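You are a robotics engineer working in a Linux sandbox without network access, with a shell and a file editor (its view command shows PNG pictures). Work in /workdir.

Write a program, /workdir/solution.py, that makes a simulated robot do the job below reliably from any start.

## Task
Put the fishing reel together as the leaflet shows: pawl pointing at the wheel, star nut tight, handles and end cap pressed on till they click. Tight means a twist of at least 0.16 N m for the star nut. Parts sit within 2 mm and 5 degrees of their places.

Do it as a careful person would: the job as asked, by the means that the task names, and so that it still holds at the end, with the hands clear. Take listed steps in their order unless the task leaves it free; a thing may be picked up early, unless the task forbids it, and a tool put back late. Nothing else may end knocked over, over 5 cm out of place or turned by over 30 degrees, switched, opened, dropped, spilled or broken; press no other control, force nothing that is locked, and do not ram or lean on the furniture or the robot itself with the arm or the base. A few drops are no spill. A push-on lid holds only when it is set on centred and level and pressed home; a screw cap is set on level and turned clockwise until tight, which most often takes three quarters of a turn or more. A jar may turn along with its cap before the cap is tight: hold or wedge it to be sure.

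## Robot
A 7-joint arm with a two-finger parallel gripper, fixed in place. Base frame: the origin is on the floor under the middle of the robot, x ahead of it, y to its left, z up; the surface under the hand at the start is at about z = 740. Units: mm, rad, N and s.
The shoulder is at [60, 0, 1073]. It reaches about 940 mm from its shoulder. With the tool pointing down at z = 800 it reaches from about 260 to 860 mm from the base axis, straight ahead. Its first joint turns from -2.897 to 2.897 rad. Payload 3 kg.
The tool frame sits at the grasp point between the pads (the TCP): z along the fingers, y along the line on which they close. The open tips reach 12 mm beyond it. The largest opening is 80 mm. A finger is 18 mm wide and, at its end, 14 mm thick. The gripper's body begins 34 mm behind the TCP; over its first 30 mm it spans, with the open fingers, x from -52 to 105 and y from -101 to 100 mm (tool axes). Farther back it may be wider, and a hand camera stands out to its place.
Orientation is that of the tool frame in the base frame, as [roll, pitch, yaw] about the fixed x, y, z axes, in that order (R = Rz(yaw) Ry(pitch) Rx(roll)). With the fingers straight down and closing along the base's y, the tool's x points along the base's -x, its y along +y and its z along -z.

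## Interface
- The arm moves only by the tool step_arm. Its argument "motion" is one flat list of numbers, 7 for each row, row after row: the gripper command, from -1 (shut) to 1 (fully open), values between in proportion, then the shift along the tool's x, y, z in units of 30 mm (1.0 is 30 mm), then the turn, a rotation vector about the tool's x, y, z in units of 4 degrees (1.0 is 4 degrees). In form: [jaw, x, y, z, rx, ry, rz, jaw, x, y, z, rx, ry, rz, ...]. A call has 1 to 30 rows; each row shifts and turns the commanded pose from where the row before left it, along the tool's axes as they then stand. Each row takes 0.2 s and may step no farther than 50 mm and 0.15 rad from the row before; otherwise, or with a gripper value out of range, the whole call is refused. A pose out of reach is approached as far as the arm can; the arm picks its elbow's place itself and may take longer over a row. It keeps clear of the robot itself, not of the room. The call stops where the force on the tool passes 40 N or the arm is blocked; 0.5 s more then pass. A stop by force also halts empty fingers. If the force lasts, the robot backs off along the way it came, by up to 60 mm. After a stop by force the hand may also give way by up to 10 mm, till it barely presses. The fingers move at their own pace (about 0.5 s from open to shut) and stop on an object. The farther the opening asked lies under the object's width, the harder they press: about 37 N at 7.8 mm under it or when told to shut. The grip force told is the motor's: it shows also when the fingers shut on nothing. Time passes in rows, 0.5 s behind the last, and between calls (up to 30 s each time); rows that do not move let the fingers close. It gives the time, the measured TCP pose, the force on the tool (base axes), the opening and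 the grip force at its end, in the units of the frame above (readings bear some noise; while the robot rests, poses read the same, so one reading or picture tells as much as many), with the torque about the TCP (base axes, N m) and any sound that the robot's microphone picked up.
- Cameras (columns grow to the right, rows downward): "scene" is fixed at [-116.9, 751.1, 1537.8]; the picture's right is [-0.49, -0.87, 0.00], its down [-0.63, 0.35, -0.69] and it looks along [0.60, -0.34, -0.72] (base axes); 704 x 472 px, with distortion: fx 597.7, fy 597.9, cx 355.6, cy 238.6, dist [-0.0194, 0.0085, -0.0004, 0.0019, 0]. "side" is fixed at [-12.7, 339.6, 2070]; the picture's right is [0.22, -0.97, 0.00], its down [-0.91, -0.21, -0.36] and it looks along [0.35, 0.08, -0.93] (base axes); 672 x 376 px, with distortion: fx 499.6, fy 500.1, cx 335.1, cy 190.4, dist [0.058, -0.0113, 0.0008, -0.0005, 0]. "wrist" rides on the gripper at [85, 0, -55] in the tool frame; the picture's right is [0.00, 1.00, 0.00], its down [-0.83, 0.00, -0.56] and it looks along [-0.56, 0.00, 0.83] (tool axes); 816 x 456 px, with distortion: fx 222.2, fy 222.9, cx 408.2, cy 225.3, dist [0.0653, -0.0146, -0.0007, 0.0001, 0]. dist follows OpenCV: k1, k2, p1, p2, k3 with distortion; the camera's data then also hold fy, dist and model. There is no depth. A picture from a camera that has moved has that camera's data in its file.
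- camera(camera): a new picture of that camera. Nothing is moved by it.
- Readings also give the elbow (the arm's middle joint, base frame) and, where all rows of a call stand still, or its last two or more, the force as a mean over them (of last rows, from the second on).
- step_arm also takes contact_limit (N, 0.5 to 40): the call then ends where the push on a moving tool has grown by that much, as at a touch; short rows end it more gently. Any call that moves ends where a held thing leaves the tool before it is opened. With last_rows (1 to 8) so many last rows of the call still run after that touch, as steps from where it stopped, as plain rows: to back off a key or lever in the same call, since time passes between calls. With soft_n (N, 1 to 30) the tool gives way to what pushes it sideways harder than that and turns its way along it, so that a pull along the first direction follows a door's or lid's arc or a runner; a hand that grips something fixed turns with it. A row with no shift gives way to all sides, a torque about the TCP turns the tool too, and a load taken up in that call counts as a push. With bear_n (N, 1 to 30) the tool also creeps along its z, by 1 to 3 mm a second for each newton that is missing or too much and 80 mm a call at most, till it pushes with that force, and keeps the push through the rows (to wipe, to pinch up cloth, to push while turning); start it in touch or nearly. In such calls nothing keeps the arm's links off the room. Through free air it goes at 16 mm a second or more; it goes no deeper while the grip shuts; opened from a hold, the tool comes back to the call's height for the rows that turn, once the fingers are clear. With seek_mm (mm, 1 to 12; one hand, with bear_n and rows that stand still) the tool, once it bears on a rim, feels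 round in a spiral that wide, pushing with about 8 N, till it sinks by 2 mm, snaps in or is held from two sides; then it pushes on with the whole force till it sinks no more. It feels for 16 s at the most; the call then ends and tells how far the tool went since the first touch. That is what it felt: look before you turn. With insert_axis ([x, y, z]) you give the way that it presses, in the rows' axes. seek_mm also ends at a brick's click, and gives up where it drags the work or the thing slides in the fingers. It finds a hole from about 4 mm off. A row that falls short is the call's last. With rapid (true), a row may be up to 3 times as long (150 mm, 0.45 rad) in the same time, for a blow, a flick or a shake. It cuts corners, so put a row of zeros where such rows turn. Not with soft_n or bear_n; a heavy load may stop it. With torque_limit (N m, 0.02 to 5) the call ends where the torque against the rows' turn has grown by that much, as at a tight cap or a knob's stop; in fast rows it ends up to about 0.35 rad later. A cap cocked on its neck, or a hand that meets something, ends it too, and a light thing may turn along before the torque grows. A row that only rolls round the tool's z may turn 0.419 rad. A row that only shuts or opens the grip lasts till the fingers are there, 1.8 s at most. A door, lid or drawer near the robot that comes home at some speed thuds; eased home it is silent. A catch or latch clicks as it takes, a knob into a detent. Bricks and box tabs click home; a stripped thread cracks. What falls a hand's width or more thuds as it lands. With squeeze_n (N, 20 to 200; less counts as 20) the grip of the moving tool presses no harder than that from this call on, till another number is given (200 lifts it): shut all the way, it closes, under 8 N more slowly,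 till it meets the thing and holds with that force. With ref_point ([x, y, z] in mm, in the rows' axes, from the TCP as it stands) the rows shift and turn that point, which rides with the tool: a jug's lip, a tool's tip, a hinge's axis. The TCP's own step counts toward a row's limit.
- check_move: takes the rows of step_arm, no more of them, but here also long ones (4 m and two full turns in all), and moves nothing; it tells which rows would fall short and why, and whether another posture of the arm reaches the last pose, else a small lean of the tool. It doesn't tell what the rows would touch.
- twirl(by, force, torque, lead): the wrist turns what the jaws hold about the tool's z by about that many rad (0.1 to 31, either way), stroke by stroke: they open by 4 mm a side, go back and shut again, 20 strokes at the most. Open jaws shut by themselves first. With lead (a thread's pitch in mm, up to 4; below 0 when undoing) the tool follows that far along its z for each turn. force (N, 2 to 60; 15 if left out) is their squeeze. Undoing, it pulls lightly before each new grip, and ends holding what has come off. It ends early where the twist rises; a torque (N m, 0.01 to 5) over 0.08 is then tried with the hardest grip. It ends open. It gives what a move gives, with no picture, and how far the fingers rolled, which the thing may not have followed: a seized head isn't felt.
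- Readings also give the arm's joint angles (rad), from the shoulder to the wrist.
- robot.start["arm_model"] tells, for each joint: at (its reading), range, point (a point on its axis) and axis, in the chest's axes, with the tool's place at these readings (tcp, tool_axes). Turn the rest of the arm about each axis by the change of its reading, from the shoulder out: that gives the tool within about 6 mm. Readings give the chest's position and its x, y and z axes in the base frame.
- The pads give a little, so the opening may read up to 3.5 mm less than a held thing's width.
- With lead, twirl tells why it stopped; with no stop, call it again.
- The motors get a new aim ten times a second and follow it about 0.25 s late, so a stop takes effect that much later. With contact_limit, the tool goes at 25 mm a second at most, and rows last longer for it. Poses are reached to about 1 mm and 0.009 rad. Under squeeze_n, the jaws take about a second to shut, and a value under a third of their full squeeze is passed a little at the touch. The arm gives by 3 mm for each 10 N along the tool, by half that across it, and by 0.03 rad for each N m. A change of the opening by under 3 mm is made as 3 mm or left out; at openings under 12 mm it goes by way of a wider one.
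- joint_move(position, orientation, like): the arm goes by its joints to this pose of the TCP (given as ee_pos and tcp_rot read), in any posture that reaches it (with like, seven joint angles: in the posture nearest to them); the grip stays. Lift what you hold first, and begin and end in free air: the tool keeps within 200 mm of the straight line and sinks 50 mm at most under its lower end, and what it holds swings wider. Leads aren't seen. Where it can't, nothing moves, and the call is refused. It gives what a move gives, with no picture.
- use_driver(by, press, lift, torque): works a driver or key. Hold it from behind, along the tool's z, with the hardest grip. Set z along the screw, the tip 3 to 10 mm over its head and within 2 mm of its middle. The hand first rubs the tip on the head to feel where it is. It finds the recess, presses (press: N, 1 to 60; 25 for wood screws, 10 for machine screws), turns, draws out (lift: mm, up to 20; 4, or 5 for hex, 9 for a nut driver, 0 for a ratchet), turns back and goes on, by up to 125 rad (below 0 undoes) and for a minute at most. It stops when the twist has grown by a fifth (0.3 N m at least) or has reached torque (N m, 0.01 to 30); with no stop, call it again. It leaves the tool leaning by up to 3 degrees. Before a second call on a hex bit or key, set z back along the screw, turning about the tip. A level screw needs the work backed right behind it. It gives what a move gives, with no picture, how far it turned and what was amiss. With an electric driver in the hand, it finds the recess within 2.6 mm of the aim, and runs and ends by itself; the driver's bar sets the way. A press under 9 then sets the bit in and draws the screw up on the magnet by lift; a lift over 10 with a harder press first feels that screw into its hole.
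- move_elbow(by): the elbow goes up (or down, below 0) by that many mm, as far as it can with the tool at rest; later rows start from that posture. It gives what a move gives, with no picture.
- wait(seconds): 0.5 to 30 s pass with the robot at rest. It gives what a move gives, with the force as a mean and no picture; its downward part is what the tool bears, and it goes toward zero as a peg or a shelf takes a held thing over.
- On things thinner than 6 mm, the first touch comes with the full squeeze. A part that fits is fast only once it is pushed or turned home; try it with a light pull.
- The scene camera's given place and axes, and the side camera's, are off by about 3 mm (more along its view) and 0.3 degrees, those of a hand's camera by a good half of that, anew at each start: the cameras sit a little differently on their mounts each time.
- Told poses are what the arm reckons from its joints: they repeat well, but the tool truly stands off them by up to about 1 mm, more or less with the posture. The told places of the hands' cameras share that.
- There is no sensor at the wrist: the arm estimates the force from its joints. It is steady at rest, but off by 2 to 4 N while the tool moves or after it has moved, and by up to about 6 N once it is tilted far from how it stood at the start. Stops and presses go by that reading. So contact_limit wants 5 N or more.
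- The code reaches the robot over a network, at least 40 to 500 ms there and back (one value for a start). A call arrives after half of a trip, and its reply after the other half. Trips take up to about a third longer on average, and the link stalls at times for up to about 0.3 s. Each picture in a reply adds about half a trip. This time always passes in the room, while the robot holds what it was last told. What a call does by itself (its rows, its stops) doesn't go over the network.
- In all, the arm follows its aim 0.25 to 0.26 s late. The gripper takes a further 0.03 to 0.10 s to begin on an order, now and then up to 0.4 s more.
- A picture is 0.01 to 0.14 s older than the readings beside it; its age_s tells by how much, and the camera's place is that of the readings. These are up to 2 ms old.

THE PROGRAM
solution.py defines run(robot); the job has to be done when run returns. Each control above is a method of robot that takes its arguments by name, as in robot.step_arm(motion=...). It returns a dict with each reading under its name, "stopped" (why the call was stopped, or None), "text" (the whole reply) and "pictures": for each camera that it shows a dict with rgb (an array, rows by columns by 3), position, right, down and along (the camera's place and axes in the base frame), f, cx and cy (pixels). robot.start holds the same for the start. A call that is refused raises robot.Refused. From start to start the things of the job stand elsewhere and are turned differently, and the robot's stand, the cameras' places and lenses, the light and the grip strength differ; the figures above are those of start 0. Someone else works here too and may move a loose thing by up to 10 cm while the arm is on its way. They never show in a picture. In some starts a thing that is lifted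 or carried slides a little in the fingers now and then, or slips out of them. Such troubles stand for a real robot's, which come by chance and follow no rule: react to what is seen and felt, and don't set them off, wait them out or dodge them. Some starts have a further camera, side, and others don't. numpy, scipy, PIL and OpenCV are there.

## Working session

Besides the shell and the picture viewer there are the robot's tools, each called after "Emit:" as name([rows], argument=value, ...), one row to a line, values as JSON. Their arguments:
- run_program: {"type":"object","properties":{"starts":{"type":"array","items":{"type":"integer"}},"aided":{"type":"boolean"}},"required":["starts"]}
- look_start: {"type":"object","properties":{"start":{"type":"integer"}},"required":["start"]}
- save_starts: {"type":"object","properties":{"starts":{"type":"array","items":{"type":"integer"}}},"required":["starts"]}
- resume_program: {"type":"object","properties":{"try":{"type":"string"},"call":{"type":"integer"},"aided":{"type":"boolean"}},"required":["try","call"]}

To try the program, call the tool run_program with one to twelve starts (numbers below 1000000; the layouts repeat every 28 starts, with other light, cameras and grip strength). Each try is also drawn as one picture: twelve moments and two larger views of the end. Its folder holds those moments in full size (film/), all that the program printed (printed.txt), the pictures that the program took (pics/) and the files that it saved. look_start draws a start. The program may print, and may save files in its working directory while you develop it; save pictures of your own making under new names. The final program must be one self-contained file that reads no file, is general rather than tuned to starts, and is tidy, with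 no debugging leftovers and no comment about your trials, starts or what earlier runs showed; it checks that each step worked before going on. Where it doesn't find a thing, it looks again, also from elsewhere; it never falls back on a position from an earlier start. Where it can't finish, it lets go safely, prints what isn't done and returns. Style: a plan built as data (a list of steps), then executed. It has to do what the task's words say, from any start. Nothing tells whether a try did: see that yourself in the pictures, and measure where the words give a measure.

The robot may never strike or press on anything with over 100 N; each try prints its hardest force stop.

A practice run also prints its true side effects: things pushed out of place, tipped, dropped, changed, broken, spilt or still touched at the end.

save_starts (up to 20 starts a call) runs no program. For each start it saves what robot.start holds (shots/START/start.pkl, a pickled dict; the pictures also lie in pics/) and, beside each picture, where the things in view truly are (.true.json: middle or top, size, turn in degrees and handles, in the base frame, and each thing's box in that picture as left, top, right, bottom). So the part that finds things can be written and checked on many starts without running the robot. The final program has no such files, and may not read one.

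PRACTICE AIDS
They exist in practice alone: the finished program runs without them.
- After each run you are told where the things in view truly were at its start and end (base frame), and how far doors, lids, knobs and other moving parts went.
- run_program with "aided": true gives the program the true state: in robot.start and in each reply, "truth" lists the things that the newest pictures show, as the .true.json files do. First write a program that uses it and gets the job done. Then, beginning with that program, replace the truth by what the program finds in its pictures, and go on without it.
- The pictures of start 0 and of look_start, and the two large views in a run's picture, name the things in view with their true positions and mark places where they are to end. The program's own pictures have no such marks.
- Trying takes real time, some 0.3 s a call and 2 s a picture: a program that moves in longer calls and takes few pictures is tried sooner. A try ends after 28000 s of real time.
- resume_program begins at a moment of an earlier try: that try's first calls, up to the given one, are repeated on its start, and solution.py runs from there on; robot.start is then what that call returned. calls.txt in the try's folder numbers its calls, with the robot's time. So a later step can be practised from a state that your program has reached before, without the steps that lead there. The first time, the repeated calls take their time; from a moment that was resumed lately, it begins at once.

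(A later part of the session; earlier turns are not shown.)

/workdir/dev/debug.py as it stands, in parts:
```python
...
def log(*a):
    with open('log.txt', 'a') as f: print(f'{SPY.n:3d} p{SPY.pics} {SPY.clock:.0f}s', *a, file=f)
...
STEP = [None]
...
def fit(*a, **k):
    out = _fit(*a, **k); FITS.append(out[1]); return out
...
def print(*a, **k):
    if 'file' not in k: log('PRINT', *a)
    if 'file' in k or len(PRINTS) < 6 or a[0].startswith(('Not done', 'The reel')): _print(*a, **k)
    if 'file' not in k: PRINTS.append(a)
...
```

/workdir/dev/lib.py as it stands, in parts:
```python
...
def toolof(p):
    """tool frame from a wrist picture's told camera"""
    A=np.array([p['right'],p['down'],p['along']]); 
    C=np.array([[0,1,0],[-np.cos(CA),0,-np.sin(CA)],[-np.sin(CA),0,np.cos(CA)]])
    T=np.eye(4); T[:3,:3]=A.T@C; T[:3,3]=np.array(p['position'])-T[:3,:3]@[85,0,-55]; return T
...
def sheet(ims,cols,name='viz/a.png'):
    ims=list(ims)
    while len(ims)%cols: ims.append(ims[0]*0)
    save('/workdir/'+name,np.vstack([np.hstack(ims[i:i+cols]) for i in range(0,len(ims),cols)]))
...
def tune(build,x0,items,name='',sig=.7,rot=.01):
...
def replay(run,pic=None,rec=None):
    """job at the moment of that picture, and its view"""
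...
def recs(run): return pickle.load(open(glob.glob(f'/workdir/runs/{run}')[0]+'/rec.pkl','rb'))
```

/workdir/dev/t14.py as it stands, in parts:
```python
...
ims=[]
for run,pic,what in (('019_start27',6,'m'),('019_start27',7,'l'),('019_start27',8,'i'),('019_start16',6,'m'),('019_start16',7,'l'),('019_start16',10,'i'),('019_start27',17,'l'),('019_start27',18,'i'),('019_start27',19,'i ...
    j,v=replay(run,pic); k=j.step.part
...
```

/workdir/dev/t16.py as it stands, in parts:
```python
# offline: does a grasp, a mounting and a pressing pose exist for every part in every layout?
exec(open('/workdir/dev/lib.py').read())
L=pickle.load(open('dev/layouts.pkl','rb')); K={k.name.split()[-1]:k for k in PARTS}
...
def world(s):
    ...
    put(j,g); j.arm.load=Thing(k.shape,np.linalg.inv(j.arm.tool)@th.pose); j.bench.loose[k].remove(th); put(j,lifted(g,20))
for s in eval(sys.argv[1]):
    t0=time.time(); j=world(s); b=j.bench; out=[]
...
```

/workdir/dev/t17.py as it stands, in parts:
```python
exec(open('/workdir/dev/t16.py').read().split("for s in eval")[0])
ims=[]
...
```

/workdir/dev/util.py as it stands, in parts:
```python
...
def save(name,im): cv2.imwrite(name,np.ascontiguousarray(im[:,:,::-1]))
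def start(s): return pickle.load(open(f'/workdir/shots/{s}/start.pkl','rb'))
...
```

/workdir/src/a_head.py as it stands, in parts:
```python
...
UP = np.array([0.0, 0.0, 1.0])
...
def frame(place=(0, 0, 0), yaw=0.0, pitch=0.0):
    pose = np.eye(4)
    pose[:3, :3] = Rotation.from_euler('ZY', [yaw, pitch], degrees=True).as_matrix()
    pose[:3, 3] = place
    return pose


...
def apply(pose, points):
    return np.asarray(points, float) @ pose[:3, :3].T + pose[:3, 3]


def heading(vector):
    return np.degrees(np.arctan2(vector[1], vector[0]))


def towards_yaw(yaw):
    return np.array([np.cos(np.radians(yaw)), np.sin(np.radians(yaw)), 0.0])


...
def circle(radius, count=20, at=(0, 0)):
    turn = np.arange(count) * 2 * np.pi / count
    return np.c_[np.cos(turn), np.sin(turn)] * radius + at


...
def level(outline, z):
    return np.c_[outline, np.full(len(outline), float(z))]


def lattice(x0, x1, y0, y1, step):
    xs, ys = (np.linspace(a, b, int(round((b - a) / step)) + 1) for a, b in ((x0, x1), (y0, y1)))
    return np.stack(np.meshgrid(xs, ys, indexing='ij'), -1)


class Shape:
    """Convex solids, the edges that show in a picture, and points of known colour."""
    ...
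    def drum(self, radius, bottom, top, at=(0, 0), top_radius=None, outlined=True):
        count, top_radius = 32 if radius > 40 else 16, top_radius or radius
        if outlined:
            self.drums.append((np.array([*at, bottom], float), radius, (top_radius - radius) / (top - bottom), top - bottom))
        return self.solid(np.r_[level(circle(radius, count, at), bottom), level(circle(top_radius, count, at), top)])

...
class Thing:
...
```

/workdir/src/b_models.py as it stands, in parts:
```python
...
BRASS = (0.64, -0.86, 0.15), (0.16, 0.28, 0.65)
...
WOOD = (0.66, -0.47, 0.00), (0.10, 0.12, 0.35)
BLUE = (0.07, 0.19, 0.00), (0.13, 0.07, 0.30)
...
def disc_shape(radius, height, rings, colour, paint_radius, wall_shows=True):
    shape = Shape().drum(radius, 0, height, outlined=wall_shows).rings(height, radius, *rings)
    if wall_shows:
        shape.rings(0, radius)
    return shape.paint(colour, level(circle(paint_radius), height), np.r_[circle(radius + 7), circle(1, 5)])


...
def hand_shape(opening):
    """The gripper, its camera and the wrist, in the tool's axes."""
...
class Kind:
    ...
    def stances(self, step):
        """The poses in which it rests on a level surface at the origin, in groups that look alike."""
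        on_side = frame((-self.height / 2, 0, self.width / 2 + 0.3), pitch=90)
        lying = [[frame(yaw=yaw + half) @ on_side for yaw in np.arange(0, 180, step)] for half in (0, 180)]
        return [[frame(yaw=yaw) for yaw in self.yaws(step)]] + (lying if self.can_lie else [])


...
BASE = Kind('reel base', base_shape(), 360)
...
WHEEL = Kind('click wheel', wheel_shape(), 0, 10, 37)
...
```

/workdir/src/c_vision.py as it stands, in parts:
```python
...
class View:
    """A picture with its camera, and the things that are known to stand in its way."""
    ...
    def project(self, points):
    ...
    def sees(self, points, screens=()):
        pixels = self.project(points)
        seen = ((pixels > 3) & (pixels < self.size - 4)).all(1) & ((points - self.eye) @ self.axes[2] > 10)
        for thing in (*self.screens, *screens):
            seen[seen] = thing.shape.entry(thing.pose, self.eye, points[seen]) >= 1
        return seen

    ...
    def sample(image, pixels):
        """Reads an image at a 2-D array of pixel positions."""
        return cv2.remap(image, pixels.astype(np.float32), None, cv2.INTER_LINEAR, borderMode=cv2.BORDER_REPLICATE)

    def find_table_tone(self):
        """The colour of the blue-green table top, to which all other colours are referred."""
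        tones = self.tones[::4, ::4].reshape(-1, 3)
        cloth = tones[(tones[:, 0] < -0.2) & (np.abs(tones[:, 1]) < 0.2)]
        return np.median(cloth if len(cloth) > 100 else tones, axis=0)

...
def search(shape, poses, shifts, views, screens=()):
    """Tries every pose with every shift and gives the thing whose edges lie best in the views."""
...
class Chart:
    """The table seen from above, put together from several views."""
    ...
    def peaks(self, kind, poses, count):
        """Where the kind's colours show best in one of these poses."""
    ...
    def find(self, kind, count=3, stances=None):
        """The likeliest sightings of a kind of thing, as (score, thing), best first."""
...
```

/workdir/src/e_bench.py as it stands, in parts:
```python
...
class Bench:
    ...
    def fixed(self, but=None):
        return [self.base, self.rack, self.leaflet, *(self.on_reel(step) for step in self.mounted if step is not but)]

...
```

```bash
cd /workdir && cat > dev/lg.sh <<'EOF'
#!/bin/bash
# lg.sh RUN FROMSTEP TOSTEP
awk -v a="$2" -v b="$3" '/ STEP /{s=$5} (s>=a && s<=b) || (a<0 && s==""){print}' /workdir/runs/$1/log.txt | grep -v "${4:-load prior\|took}" | sed 's/stopped in row//; s/step_ //; s/np.float64//; s/  */ /g; s/it sank and bears again, or is held from two sides/SANK/' | cut -c1-${W:-140}
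EOF
chmod +x dev/lg.sh; dev/lg.sh 024_start5 7 8 "load prior\|took\|plan" | head -48; dev/lg.sh 024_start23 0 0; dev/lg.sh 024_start23 7 8 "load prior\|took\|plan" | head -40; grep -o "sight.*" runs/024_start{5,23}/log.txt | head -3; cat runs/024_start16/calls.txt | head -3
```

```text
226 p34 373s STEP 7 star nut on the spindle
229 p35 378s measure star nut 0.94 [616.7 314.3 746.5] lean 0 ERR [-0.3 -1.7 0.5] tilt 0 dyaw 0.6 yaw -18
237 p36 388s load [0.94, 0.87] [-0.9 0.1 13.9] [752. 119.4 908.2] lean 0 ERR [ 1. -0.6 0.2] tilt 1 dyaw 0.5 yaw 10
237 p36 388s base True [749.8 119.9 740. ] -0.1 [(89.5)]
241 p36 396s [749.9 119.7 879.1] F [-0.2 1.4 1.1] w 42.5 7: TOUCH 
241 p36 396s release [ 1. 0. -14.8]
244 p37 398s base True [749.7 119.8 740. ] -0.1 [(89.4)]
244 p37 398s inspect 0.92 9.3 [749.7 119.4 871.8] lean 0 ERR [-0.3 -0.6 0.8] tilt 0 dyaw -0.6 yaw 10
248 p37 455s twirl [749.7 119.6 875. ] F [-0.6 0. -0.4] w 64.9 12.566
249 p37 510s twirl [749.6 119.6 873. ] F [-0.4 -0.1 0. ] w 64.9 12.566
250 p37 572s twirl [750.2 119.7 870.6] F [-0.4 1.4 0.7] w 64.9 the twist at the wrist rose to the torque asked for 11.921
252 p38 573s base True [749.8 119.4 740. ] -0.1 [(89.5)]
252 p38 573s inspect 0.91 0.5 [749.8 119.2 863. ] lean 0 ERR [-0.2 -0.8 0. ] tilt 0 dyaw -0.8 yaw 11
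252 p38 573s STEP 8 handle on the right pin
255 p39 578s measure handle 0.0 [476.2 -38.9 751.3] lean 90 ERR [-67.8 11.1 0.3] tilt 88 dyaw -133
255 p39 578s measure handle 0.22 [323. 66.4 751.3] lean 90 ERR [-221. 116.4 0.3] tilt 88 dyaw 87
255 p39 578s measure handle 0.36 [319.9 -9.4 751.3] lean 90 ERR [-224.1 40.6 0.3] tilt 88 dyaw 158
258 p40 583s measure handle 0.19 [309.2 -6.9 755.5] lean 0 ERR [-234.8 43.1 4.5] tilt 88
258 p40 583s measure handle 0.0 None
258 p40 583s measure handle 0.0 [333.9 39.7 751.3] lean 90 ERR [-210.1 89.7 0.3] tilt 88 dyaw -92
261 p41 589s measure handle 0.72 [627.7 -20.6 751.3] lean 90 ERR [ 0.7 -1.6 0.3] tilt 88 dyaw -0
272 p41 606s [ 624.5 -100.2 753.8] F [-0.3 -0.4 0.6] w 21.1 10: TOUCH 
272 p41 606s release [-147.1 -165. -89.2]
277 p42 611s measure handle 0.6 [618.9 -95.5 751.3] lean 90 ERR [ 0.9 -0.5 0.3] tilt 86 dyaw 82
286 p43 624s load [0.26, 0.55] [15.2 -0.6 20.5] [749.2 63.7 876. ] lean 8 ERR [ 0.2 -2.3 -1. ] tilt 5
286 p43 624s base True [750.3 118.9 740. ] -0.3 [(89.1)]
289 p43 630s [746. 60.7 849.2] F [-0.1 0.3 3. ] w 21.1 5: TOUCH 
289 p43 630s release [ -0.1 -0.8 -16.5]
292 p44 633s base True [750.2 119.5 740. ] -0.4 [(38.9)]
292 p44 633s inspect 0.3 None None
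295 p45 637s base True [750.8 119.1 740. ] 0.0 [(61.6)]
295 p45 637s inspect 0.21 None None
295 p45 637s PRINT handle on the right pin: the part is not on its post
298 p46 640s base True [750.5 119.1 740. ] -0.0 [(145.1)]
298 p46 640s inspect 0.08 None None
301 p47 647s measure handle 0.0 [ 763.2 -489.2 751.3] lean 90 ERR [ 219.2 -439.2 0.3] tilt 88 dyaw -2
301 p47 647s measure handle 0.0 None
301 p47 647s measure handle 0.0 None
308 p50 664s sight {'handle': [[529.0, -50.0, 750.0], [874.0, -39.0, 751.0], [849.0, -31.0, 740.0]]}
311 p51 672s measure handle 0.59 [544. -49.9 751.3] lean 90 ERR [-0. 0.1 0.3] tilt 88 dyaw 89
320 p52 684s load [0.35, 0.52] [13.5 -1.3 20.4] [796.3 91.7 878.9] lean 0 ERR [ 1.3 0.7 -1.1] tilt 9
320 p52 684s base True [750.7 119.5 740. ] -1.0 [(98.5)]
324 p52 690s [757.2 55.9 868.1] F [1.6 0.1 4.4] w 21.1 5: TOUCH 
324 p52 690s seek from [ 0.2 -0.6 4.9]
328 p53 710s load [0.34, 0.47] [13.6 -1. 20.3] [758.1 64.6 878.1] lean 0 ERR [ 1.1 -0.4 -0.9] tilt 9
328 p53 710s base True [750.6 119.9 740. ] -0.9 [(83.2)]
329 p53 712s [745.2 59. 875.3] F [ 3.9 -2.3 14.1] w 21.1 ['heard: snap'] 
330 p53 713s [744.4 60. 874.4] F [ 5. -2.8 28.5] w 21.1 
 14 p7 26s sight {'spool': [1], ' wheel': [1], 'pawl': [7], 'earing': [1, 1], 'washer': [1], 'collar': [0], 'ar nut': [1], 'handle': [2, 1, 
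 14 p7 26s survey base [701.5 -80.1 740. ] -0.0 leaflet [142.3 -69.6 0. ] {'spool': 1, ' wheel': 1, 'pawl': 1, 'earing': 2, 'washer': 1, 'co
 14 p7 26s STEP 0 click wheel on the spindle
 14 p7 26s plan grasp None (True,)
 14 p7 26s plan grasp None (False,)
 15 p7 26s plan viewing [792.8 27. 819.8 0. 0. ] 
 17 p8 47s measure click wheel 0.43 [792. 26.2 745. ] lean 0 ERR [0. 0.2 0. ] tilt 0
 17 p8 47s measure click wheel 0.43 [792. 26.2 745. ] lean 0 ERR [0. 0.2 0. ] tilt 0
 17 p8 47s measure click wheel 0.0 None
 17 p8 47s plan grasp None (True,)
 17 p8 47s plan grasp None (False,)
 18 p8 47s plan dragging (array([792. , 26.2, 762. , 0. , 0. ]), array([ 7.8, 29. , 0. ])) 
 20 p8 55s [792.8 26. 762.3] F [-0.8 0.5 -2.5] w 0.0 12: TOUCH 
 23 p8 59s plan grasp [799.8 55.2 754.9 -30. 8. ] (True,)
 25 p9 62s measure click wheel 0.45 [800.1 54.4 745. ] lean 0 ERR [0.1 1.4 0. ] tilt 0
 25 p9 62s measure click wheel 0.44 [800.3 54.4 745. ] lean 0 ERR [0.3 1.4 0. ] tilt 0
 25 p9 62s measure click wheel 0.19 [746.8 121.2 752.5] lean 0 ERR [-53.2 68.2 7.5] tilt 0
 26 p9 62s plan grasp [800.1 54.4 754.9 -30. 8. ] (True,)
 32 p9 70s plan mounting [701.1 -80. 849. -10. 8. ] 
 34 p10 73s load [0.19, 0.52] [-1.2 0.4 14.9] [705.3 -81.1 907.6] lean 0 ERR [ 2.3 -0.1 -0.4] tilt 0
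 34 p10 73s base True [700.2 -79.8 740. ] -0.0 []
 37 p10 78s [698.1 -79.5 892.6] F [ 2.8 -2.2 0.5] w 36.0 11: TOUCH 
 37 p10 78s seek from [ 1.1 0.1 -2. ]
 38 p10 85s [698.1 -79.4 845.7] F [-0.6 -1.1 -2.1] w 35.5 3: SANK 
 38 p10 85s release [ 0.8 0.3 -49. ]
 41 p11 87s base True [700.5 -79.9 740. ] -0.0 []
 41 p11 87s inspect 0.55 -0.1 [700.4 -79.6 784.9] lean 2 ERR [ 0.4 0.4 -0.1] tilt 0
211 p32 339s STEP 7 star nut on the spindle
214 p33 344s measure star nut 0.96 [643.7 194.6 746.5] lean 0 ERR [0.7 0.6 0.5] tilt 0 dyaw 0.1 yaw 24
222 p34 354s load [0.96, 0.88] [ 0.5 0.1 14.1] [698.3 -79.5 908.4] lean 0 ERR [ 1.3 0.5 -0.6] tilt 0 dyaw -0.4 yaw -0
222 p34 354s base True [699.2 -80.1 740. ] 0.1 [(90.2)]
226 p34 361s [700.5 -80.1 891.7] F [-0.1 -1.3 -3.6] w 42.7 12: TOUCH 
226 p34 361s seek from [ 0.8 0.1 -2.4]
227 p34 368s [700.7 -79.8 879.1] F [ 0.2 1.3 -2. ] w 42.8 3: SANK 
227 p34 368s release [ 1. 0.4 -15. ]
230 p35 370s base True [699.9 -80. 740. ] 0.0 [(90.2)]
230 p35 370s inspect 0.88 9.6 [700.1 -79.8 872.1] lean 1 ERR [0.1 0.2 1.1] tilt 0 dyaw -0.1 yaw -0
235 p35 428s twirl [700.3 -80. 875.6] F [-1. -1.7 -2.1] w 65.0 12.566
236 p35 481s twirl [700.1 -79.8 873.1] F [ 0. -1.3 -2.1] w 65.0 12.566
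237 p35 542s twirl [699.7 -80.1 870.6] F [-1.5 1.6 -1.7] w 65.0 the twist at the wrist rose to the torque asked for 11.764
239 p36 543s base True [699.8 -79.9 740. ] 0.0 [(90.3)]
239 p36 543s inspect 0.88 0.5 [700. -79.7 863. ] lean 1 ERR [-0. 0.3 0. ] tilt 0 dyaw -0.5 yaw 1
239 p36 543s STEP 8 handle on the right pin
242 p37 548s measure handle 0.83 [ 556.4 -443.6 751.3] lean 90 ERR [ 0.4 -0.6 0.3] tilt 88 dyaw -1
251 p37 563s [ 500.5 -400.4 754.2] F [-1.6 -1.5 -0.5] w 21.2 10: TOUCH 
251 p37 563s release [-189.8 -285.2 -89.2]
256 p38 572s measure handle 0.66 [ 502.4 -408.8 751.3] lean 90 ERR [2.4 0.2 0.3] tilt 86 dyaw 81
265 p39 584s load [0.39, 0.49] [13.7 0.2 19.9] [ 701.9 -131.5 876.4] lean 0 ERR [ 0.9 1.5 -0.6] tilt 5
265 p39 584s base True [701.4 -78.9 740. ] -0.4 [(88.1)]
268 p39 592s [ 696.5 -141.2 847.9] F [-2.4 1.3 -3.2] w 21.4 5: TOUCH 
268 p39 592s release [ -0. -0.7 -15.3]
271 p40 594s base True [701.2 -78.7 740. ] -0.4 [(57.6)]
271 p40 594s inspect 0.33 None None
274 p41 598s base True [700.8 -79.8 740. ] 0.2 [(-27.5)]
274 p41 598s inspect 0.09 None None
274 p41 598s PRINT handle on the right pin: the part is not on its post
277 p42 603s base True [700.1 -79.7 740. ] -0.0 [(-41.8)]
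277 p42 603s inspect 0.1 None None
280 p43 608s measure handle 0.82 [ 499.2 -288.1 751.3] lean 90 ERR [ 0.2 -0.1 0.3] tilt 88 dyaw 0
288 p43 621s [ 474.7 -299.4 753.5] F [-0.9 -0.8 0.2] w 21.4 10: TOUCH 
288 p43 621s release [-255.7 -164.2 -89.1]
293 p44 630s measure handle 0.63 [ 482.7 -293.6 751.3] lean 90 ERR [0.7 1.4 0.3] tilt 86 dyaw 80
302 p45 646s load [0.33, 0.65] [ 9. -0.1 21.7] [ 743.3 -114.9 881.1] lean 10 ERR [0.3 2.1 1.1] tilt 4
302 p45 646s base True [701.2 -80.2 740. ] -0.5 [(-77.5)]
305 p45 650s [ 712.2 -143. 868.8] F [0.2 1.1 9.7] w 21.4 
306 p45 651s [ 711.9 -142.5 867.7] F [ 2.3 0.7 10.1] w 21.4 ['heard: snap'] 
307 p45 652s [ 711.2 -143.1 868.1] F [-0.6 -0.9 -1.3] w 21.4 5: TOUCH 
runs/024_start5/log.txt:sight {'spool': [1], ' wheel': [0], 'pawl': [6], 'earing': [0, 0], 'washer': [1], 'collar': [0], 'ar nut': [0], 'handle': [0, 1, 492], 'nd cap': [0]}
runs/024_start5/log.txt:sight {'handle': [[529.0, -50.0, 750.0], [874.0, -39.0, 751.0], [849.0, -31.0, 740.0]]}
runs/024_start5/log.txt:sight {'handle': [[904.0, 246.0, 752.0], [779.0, 99.0, 834.0], [781.0, 207.0, 834.0]]}
1 0.9 s step_arm
2 1.1 s camera
3 3.9 s step_arm
```

```bash
cd /workdir && cat > dev/t19.py <<'EOF'
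exec(open('/workdir/dev/lib.py').read())
ims=[]
for run,pics in (('024_start27',(37,38,42,43)),):
    for p in pics:
        j,v=replay(run,p); ims.append(cv2.resize(v.p['rgb'][::-1,::-1][100:456,200:616].copy(),None,fx=1.4,fy=1.4))
sheet(ims,2)
EOF
python3 dev/t19.py
```

```text
(no output)
```

View /workdir/viz/a.png

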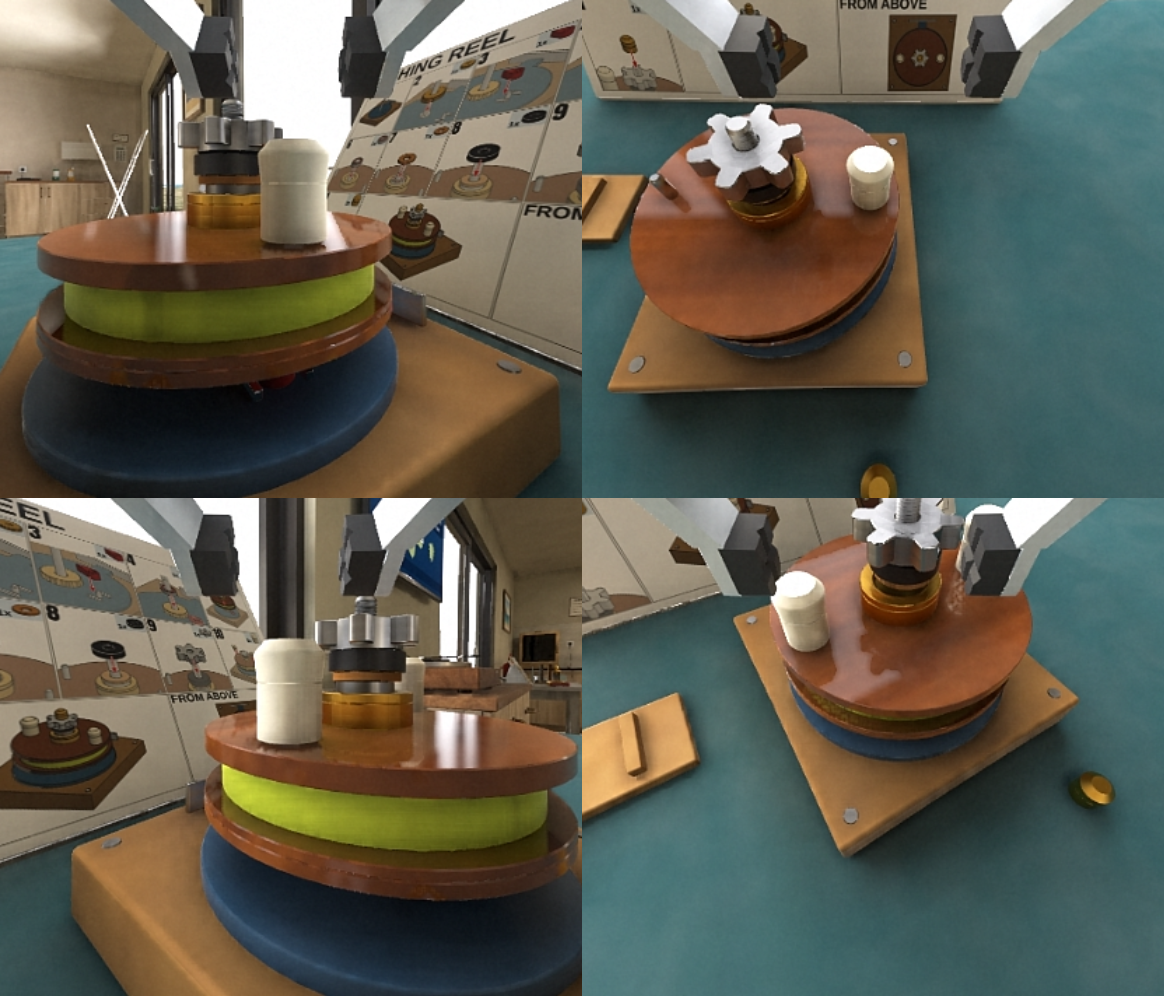

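```bash
cd /workdir && cat > dev/t20.py <<'EOF'
exec(open('/workdir/dev/lib.py').read())
for p in (2,3,4):
    j,v=replay('024_start16',p); t=j.arm.tool
    ch=Chart([v],700*towards_yaw(heading(j.arm.place)),700)
    print(p,j.arm.pose,j.eye.table_tone,j.eye.shift,[(round(s,2),th.place,round(th.yaw)) for s,th in ch.find(BASE,2)], [round(x[0],2) for x in ch.peaks(BASE,BASE.stances(6)[0],3)])
save('viz/a.png',np.vstack([replay('024_start16',p)[1].p['rgb'] for p in (2,3)]))
# wheel
items=[]
for run in ('019_start27','019_start0','019_start5','019_start16','024_start27','024_start5','024_start23'):
    for r in recs(run):
        if r['tag']=='look' and r['step']==0:
            j,v=replay(run,r['pic']); T=[t for t in r['truth'] if 'wheel' in t['name']]
            if T and T[0]['tilt']<2:
                pose=frame(np.array(T[0]['centre'])-5*UP); scr=j.bench.fixed() if not r['load'] else []
                th=search(WHEEL.shape,[pose],level(lattice(-3,3,-3,3,.5).reshape(-1,2),0),[v],scr); items.append((th.pose,v,[j.bench.base] if not r['load'] else []))
def build(x):
    s=Shape().drum(18,0,9.5,outlined=False); s.spacing=1.2
    for z,r,n in ((x[1],x[0],96),(x[3],x[2],96),(x[5],x[4],30)):
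        sp=level(circle(1,n),0); s.points=np.r_[s.points,sp*r+[0,0,z]]; s.tangents=np.r_[s.tangents,np.cross(UP,sp)]
    return s
x=tune(build,[18.7,9.6,18.7,0.3,5.7,10],items,'wheel')
for name,sh in (('old',disc_shape(18.7, 10, [5.7], BRASS, 12)),('new',WHEEL.shape),('tuned',build(x))):
    print(name,np.round([fit(search(sh,[p],level(lattice(-3,3,-3,3,.5).reshape(-1,2),0),[v],scr),[v],(2,2,.03,0,0,0),scr)[1] for p,v,scr in items],2))
EOF
python3 dev/t20.py
```

```text
2 [ 179.1   434.2  1030.3    67.81  -15.01] [-0.46  0.13  4.87] [-1.46 -1.43 -1.48] [(np.float64(0.3), array([587.15, 471.35, 740.  ]), 45)] [np.float64(0.11)]
3 [-181.4   434.6  1029.2   112.56  -14.9 ] [-0.46  0.13  4.87] [-1.46 -1.43 -1.48] [] []
4 [ 434.2   180.6  1030.7    22.55  -15.3 ] [-0.46  0.13  4.87] [-1.46 -1.43 -1.48] [] []
wheel [18.47  9.82 19.12  0.33  6.04  9.71] res 0.38 pose sd [0.38 0.5  0.22 0.  ] [ 0.12  0.01 -0.    0.  ]
old [0.63 0.38 0.61 0.67 0.47 0.62 0.75 0.49 0.4  0.69 0.65 0.35 0.35 0.36 0.74 0.52 0.42 0.68 0.71 0.55 0.66 0.62 0.63 0.6  0.67]
new [0.45 0.29 0.44 0.48 0.38 0.55 0.49 0.2  0.39 0.55 0.51 0.39 0.44 0.42 0.65 0.39 0.32 0.59 0.53 0.4  0.57 0.44 0.44 0.49 0.47]
tuned [0.74 0.68 0.58 0.67 0.51 0.52 0.63 0.55 0.54 0.49 0.71 0.44 0.46 0.41 0.71 0.66 0.63 0.66 0.58 0.72 0.52 0.57 0.62 0.72 0.6 ]
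```

View /workdir/viz/a.png

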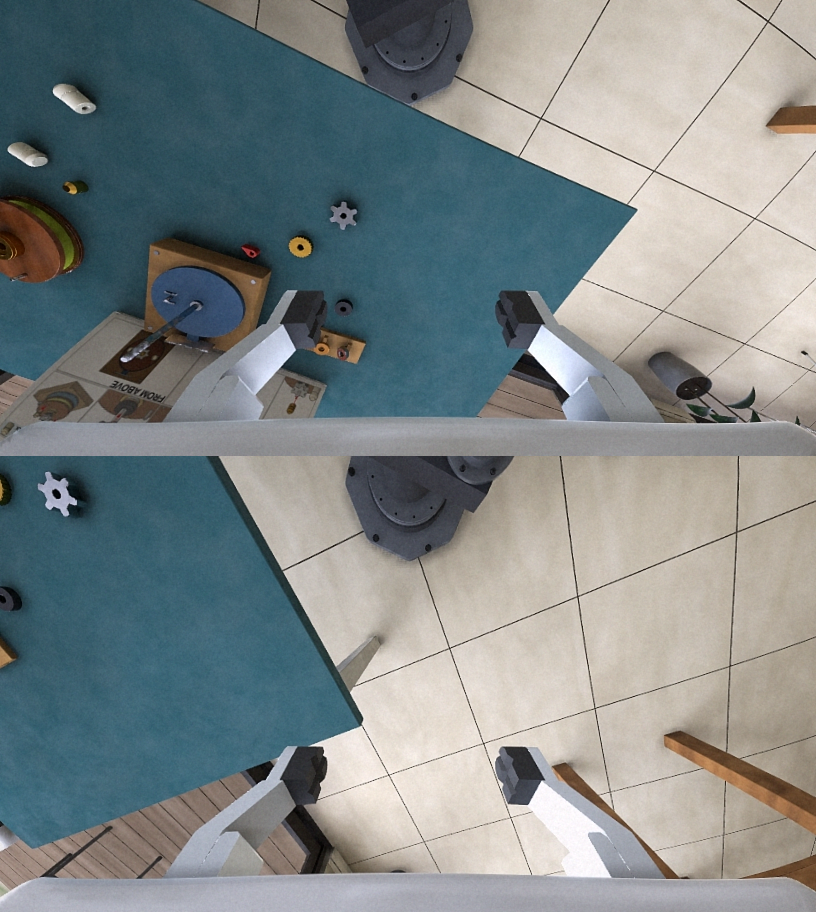

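```bash
cd /workdir && cat > dev/t20.py <<'EOF'
src=open('/workdir/dev/t16.py').read().split('for s in eval')[0]; exec(src)
rows={'blue':[],'wood':[],'rack':[]}
def add(v,b,tag):
    for name,th,i in (('blue',b.base,0),('wood',b.base,1),('rack',b.rack,0)):
        P=apply(th.pose,th.shape.paints[i][1]); P=P[v.sees(P,[b.leaflet])]
        if len(P)>6: rows[name].append((*np.median(v.sample(v.tones,v.project(P)[None])[0]-v.table_tone,0),tag))
for s in range(40):
    b=world(s%28).bench; p=start(s)['pictures']['wrist']; v=View(p,[Thing(hand_shape(80),toolof(p))]); v.table_tone=v.find_table_tone(); add(v,b,s)
for p in (2,4):
    j,v=replay('024_start16',p); add(v,world(16).bench,116)
for k,r in rows.items():
    r=np.array(r); print(k,len(r),'min',r.min(0)[:3],'p10',np.percentile(r,10,0)[:3],'med',np.median(r,0)[:3],'p90',np.percentile(r,90,0)[:3],'max',r.max(0)[:3],'\n   16:',r[r[:,3]==116][:,:3].tolist().__repr__()[:0],r[r[:,3]==116][:,:3].round(2).tolist())
print(BLUE,WOOD)
EOF
python3 dev/t20.py
```

```text
blue 42 min [ 0.04  0.09 -0.44] p10 [ 0.08  0.13 -0.26] med [ 0.15  0.18 -0.06] p90 [0.23 0.2  0.04] max [0.28 0.21 0.1 ] 
   16:  [[0.16, 0.17, -0.44], [0.19, 0.16, -0.17]]
wood 42 min [ 0.59 -0.48 -0.4 ] p10 [ 0.62 -0.47 -0.22] med [ 0.68 -0.44  0.04] p90 [ 0.71 -0.36  0.18] max [ 0.72 -0.34  0.24] 
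   16:  [[0.72, -0.48, -0.36], [0.71, -0.47, 0.04]]
rack 41 min [ 0.57 -0.5  -0.11] p10 [ 0.6  -0.48 -0.  ] med [ 0.65 -0.44  0.2 ] p90 [ 0.68 -0.39  0.34] max [ 0.7  -0.35  0.49] 
   16:  [[0.65, -0.42, -0.06], [0.67, -0.45, 0.03]]
((0.07, 0.19, 0.0), (0.13, 0.07, 0.3)) ((0.66, -0.47, 0.0), (0.1, 0.12, 0.35))
```

```bash
cd /workdir && cat dev/t10.py dev/t11.py
```

```text
exec(open('/workdir/dev/lib.py').read())
names={'click wheel':'wheel','star nut':'nut','end cap':'cap'}
for s in range(12):
    t0=time.time()
    ns=[int(f.split('/')[-1][:3]) for f in sorted(glob.glob(f'runs/017_start{s}/pics/*wrist.png'))[1:]]
    V=[getview(f'017_start{s}',n) for n in ns]
    tn=np.mean([v.find_table_tone() for v in V],0)
    for v in V: v.table_tone=tn
    mid=np.mean([v.eye for v in V],0)*1.5
    ch=Chart(V,mid,600,740); B=ch.find(BASE,1)[0][1]; R=ch.find(RACK,1)[0][1]
    Ls=[t for q,t in ch.find(LEAFLET,4,[[frame(yaw=B.yaw+d) for d in range(-30,31,5)]]) if 100<apply(np.linalg.inv(B.pose),t.place)[0]<330]; L=Ls[0]
    ch=Chart(V,mid,600,740,[B,R],[L]); out=[]
    for k in PARTS:
        T=[t for t in truth(s) if names.get(k.name,k.name) in t['name']]; o=[]
        for q,t in ch.find(k,4 if len(T)>1 else 2):
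            c=apply(t.pose,[6.5 if k is PAWL else 0,0,15.5 if k is HANDLE else 0]); d=min(np.hypot(*(c[:2]-x['centre'][:2])) for x in T)
            o.append(f'{q*100:.0f}'+(f':{d:.0f}' if d<10 else 'X')+('L' if k is CAP and lean_of(t.pose)>45 else 'U' if k is HANDLE and lean_of(t.pose)<45 else ''))
        out.append(k.name.split()[-1][:3]+' '+','.join(o))
    print(s,apply(np.linalg.inv(B.pose),L.place)[:2].round(),round(wrap(L.yaw-B.yaw)),'|'.join(out),round(time.time()-t0))
exec(open('/workdir/dev/lib.py').read())
K={k.name.split()[-1]:k for k in PARTS}
res={k:[] for k in K}; false={k:[] for k in K}; t0=time.time(); n=0
rng=np.random.default_rng(0)
for s,m,v,B in dataset('018',list(K)):
    b=Bench(); b.base=Thing(BASE.shape,B); b.rack=Thing(RACK.shape,B@frame((40,220,0))); b.leaflet=Thing(LEAFLET.shape,B@frame((170,0,0)))
    e=Eye(None,b); t=nearest_truth(m)
    if t is None: continue
    k=K[m['tag']]; c=np.array(t['centre'],float); spot=c+rng.uniform(-5,5,3)*[1,1,0]
    if k is PAWL: spot=spot-6.5*towards_yaw(t['yaw']-180)
    q,th=e.measure(k,spot,v); n+=1
    if th is None: res[m['tag']].append('None'); continue
    cc=apply(th.pose,[6.5 if k is PAWL else 0,0,{SPOOL:47}.get(k,k.height)/2]); d=cc-c
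    dy=wrap(heading(th.pose[:3,2])-t['yaw']-180) if k is HANDLE else wrap(th.yaw-t['yaw']-180,k.period) if k.period else 0
    res[m['tag']].append(f"{q*100:.0f}/{np.linalg.norm(d):.1f}"+(f"/y{dy:.0f}" if abs(dy)>2 else '')+(f"/L{lean_of(th.pose):.0f}v{t['tilt']}" if k is not HANDLE and (t['tilt']>2 or lean_of(th.pose)>2) else ''))
    if n%3==0:
        for k2 in K:
            if k2!=m['tag'] and k2!='spool':
                q2,_=e.measure(K[k2],c,v)
                if q2>.2: false[k2].append(f"{m['tag']}{q2*100:.0f}")
for k in K: print(k,' '.join(res[k]),'\n    FALSE',false[k])
print(n,time.time()-t0)
```

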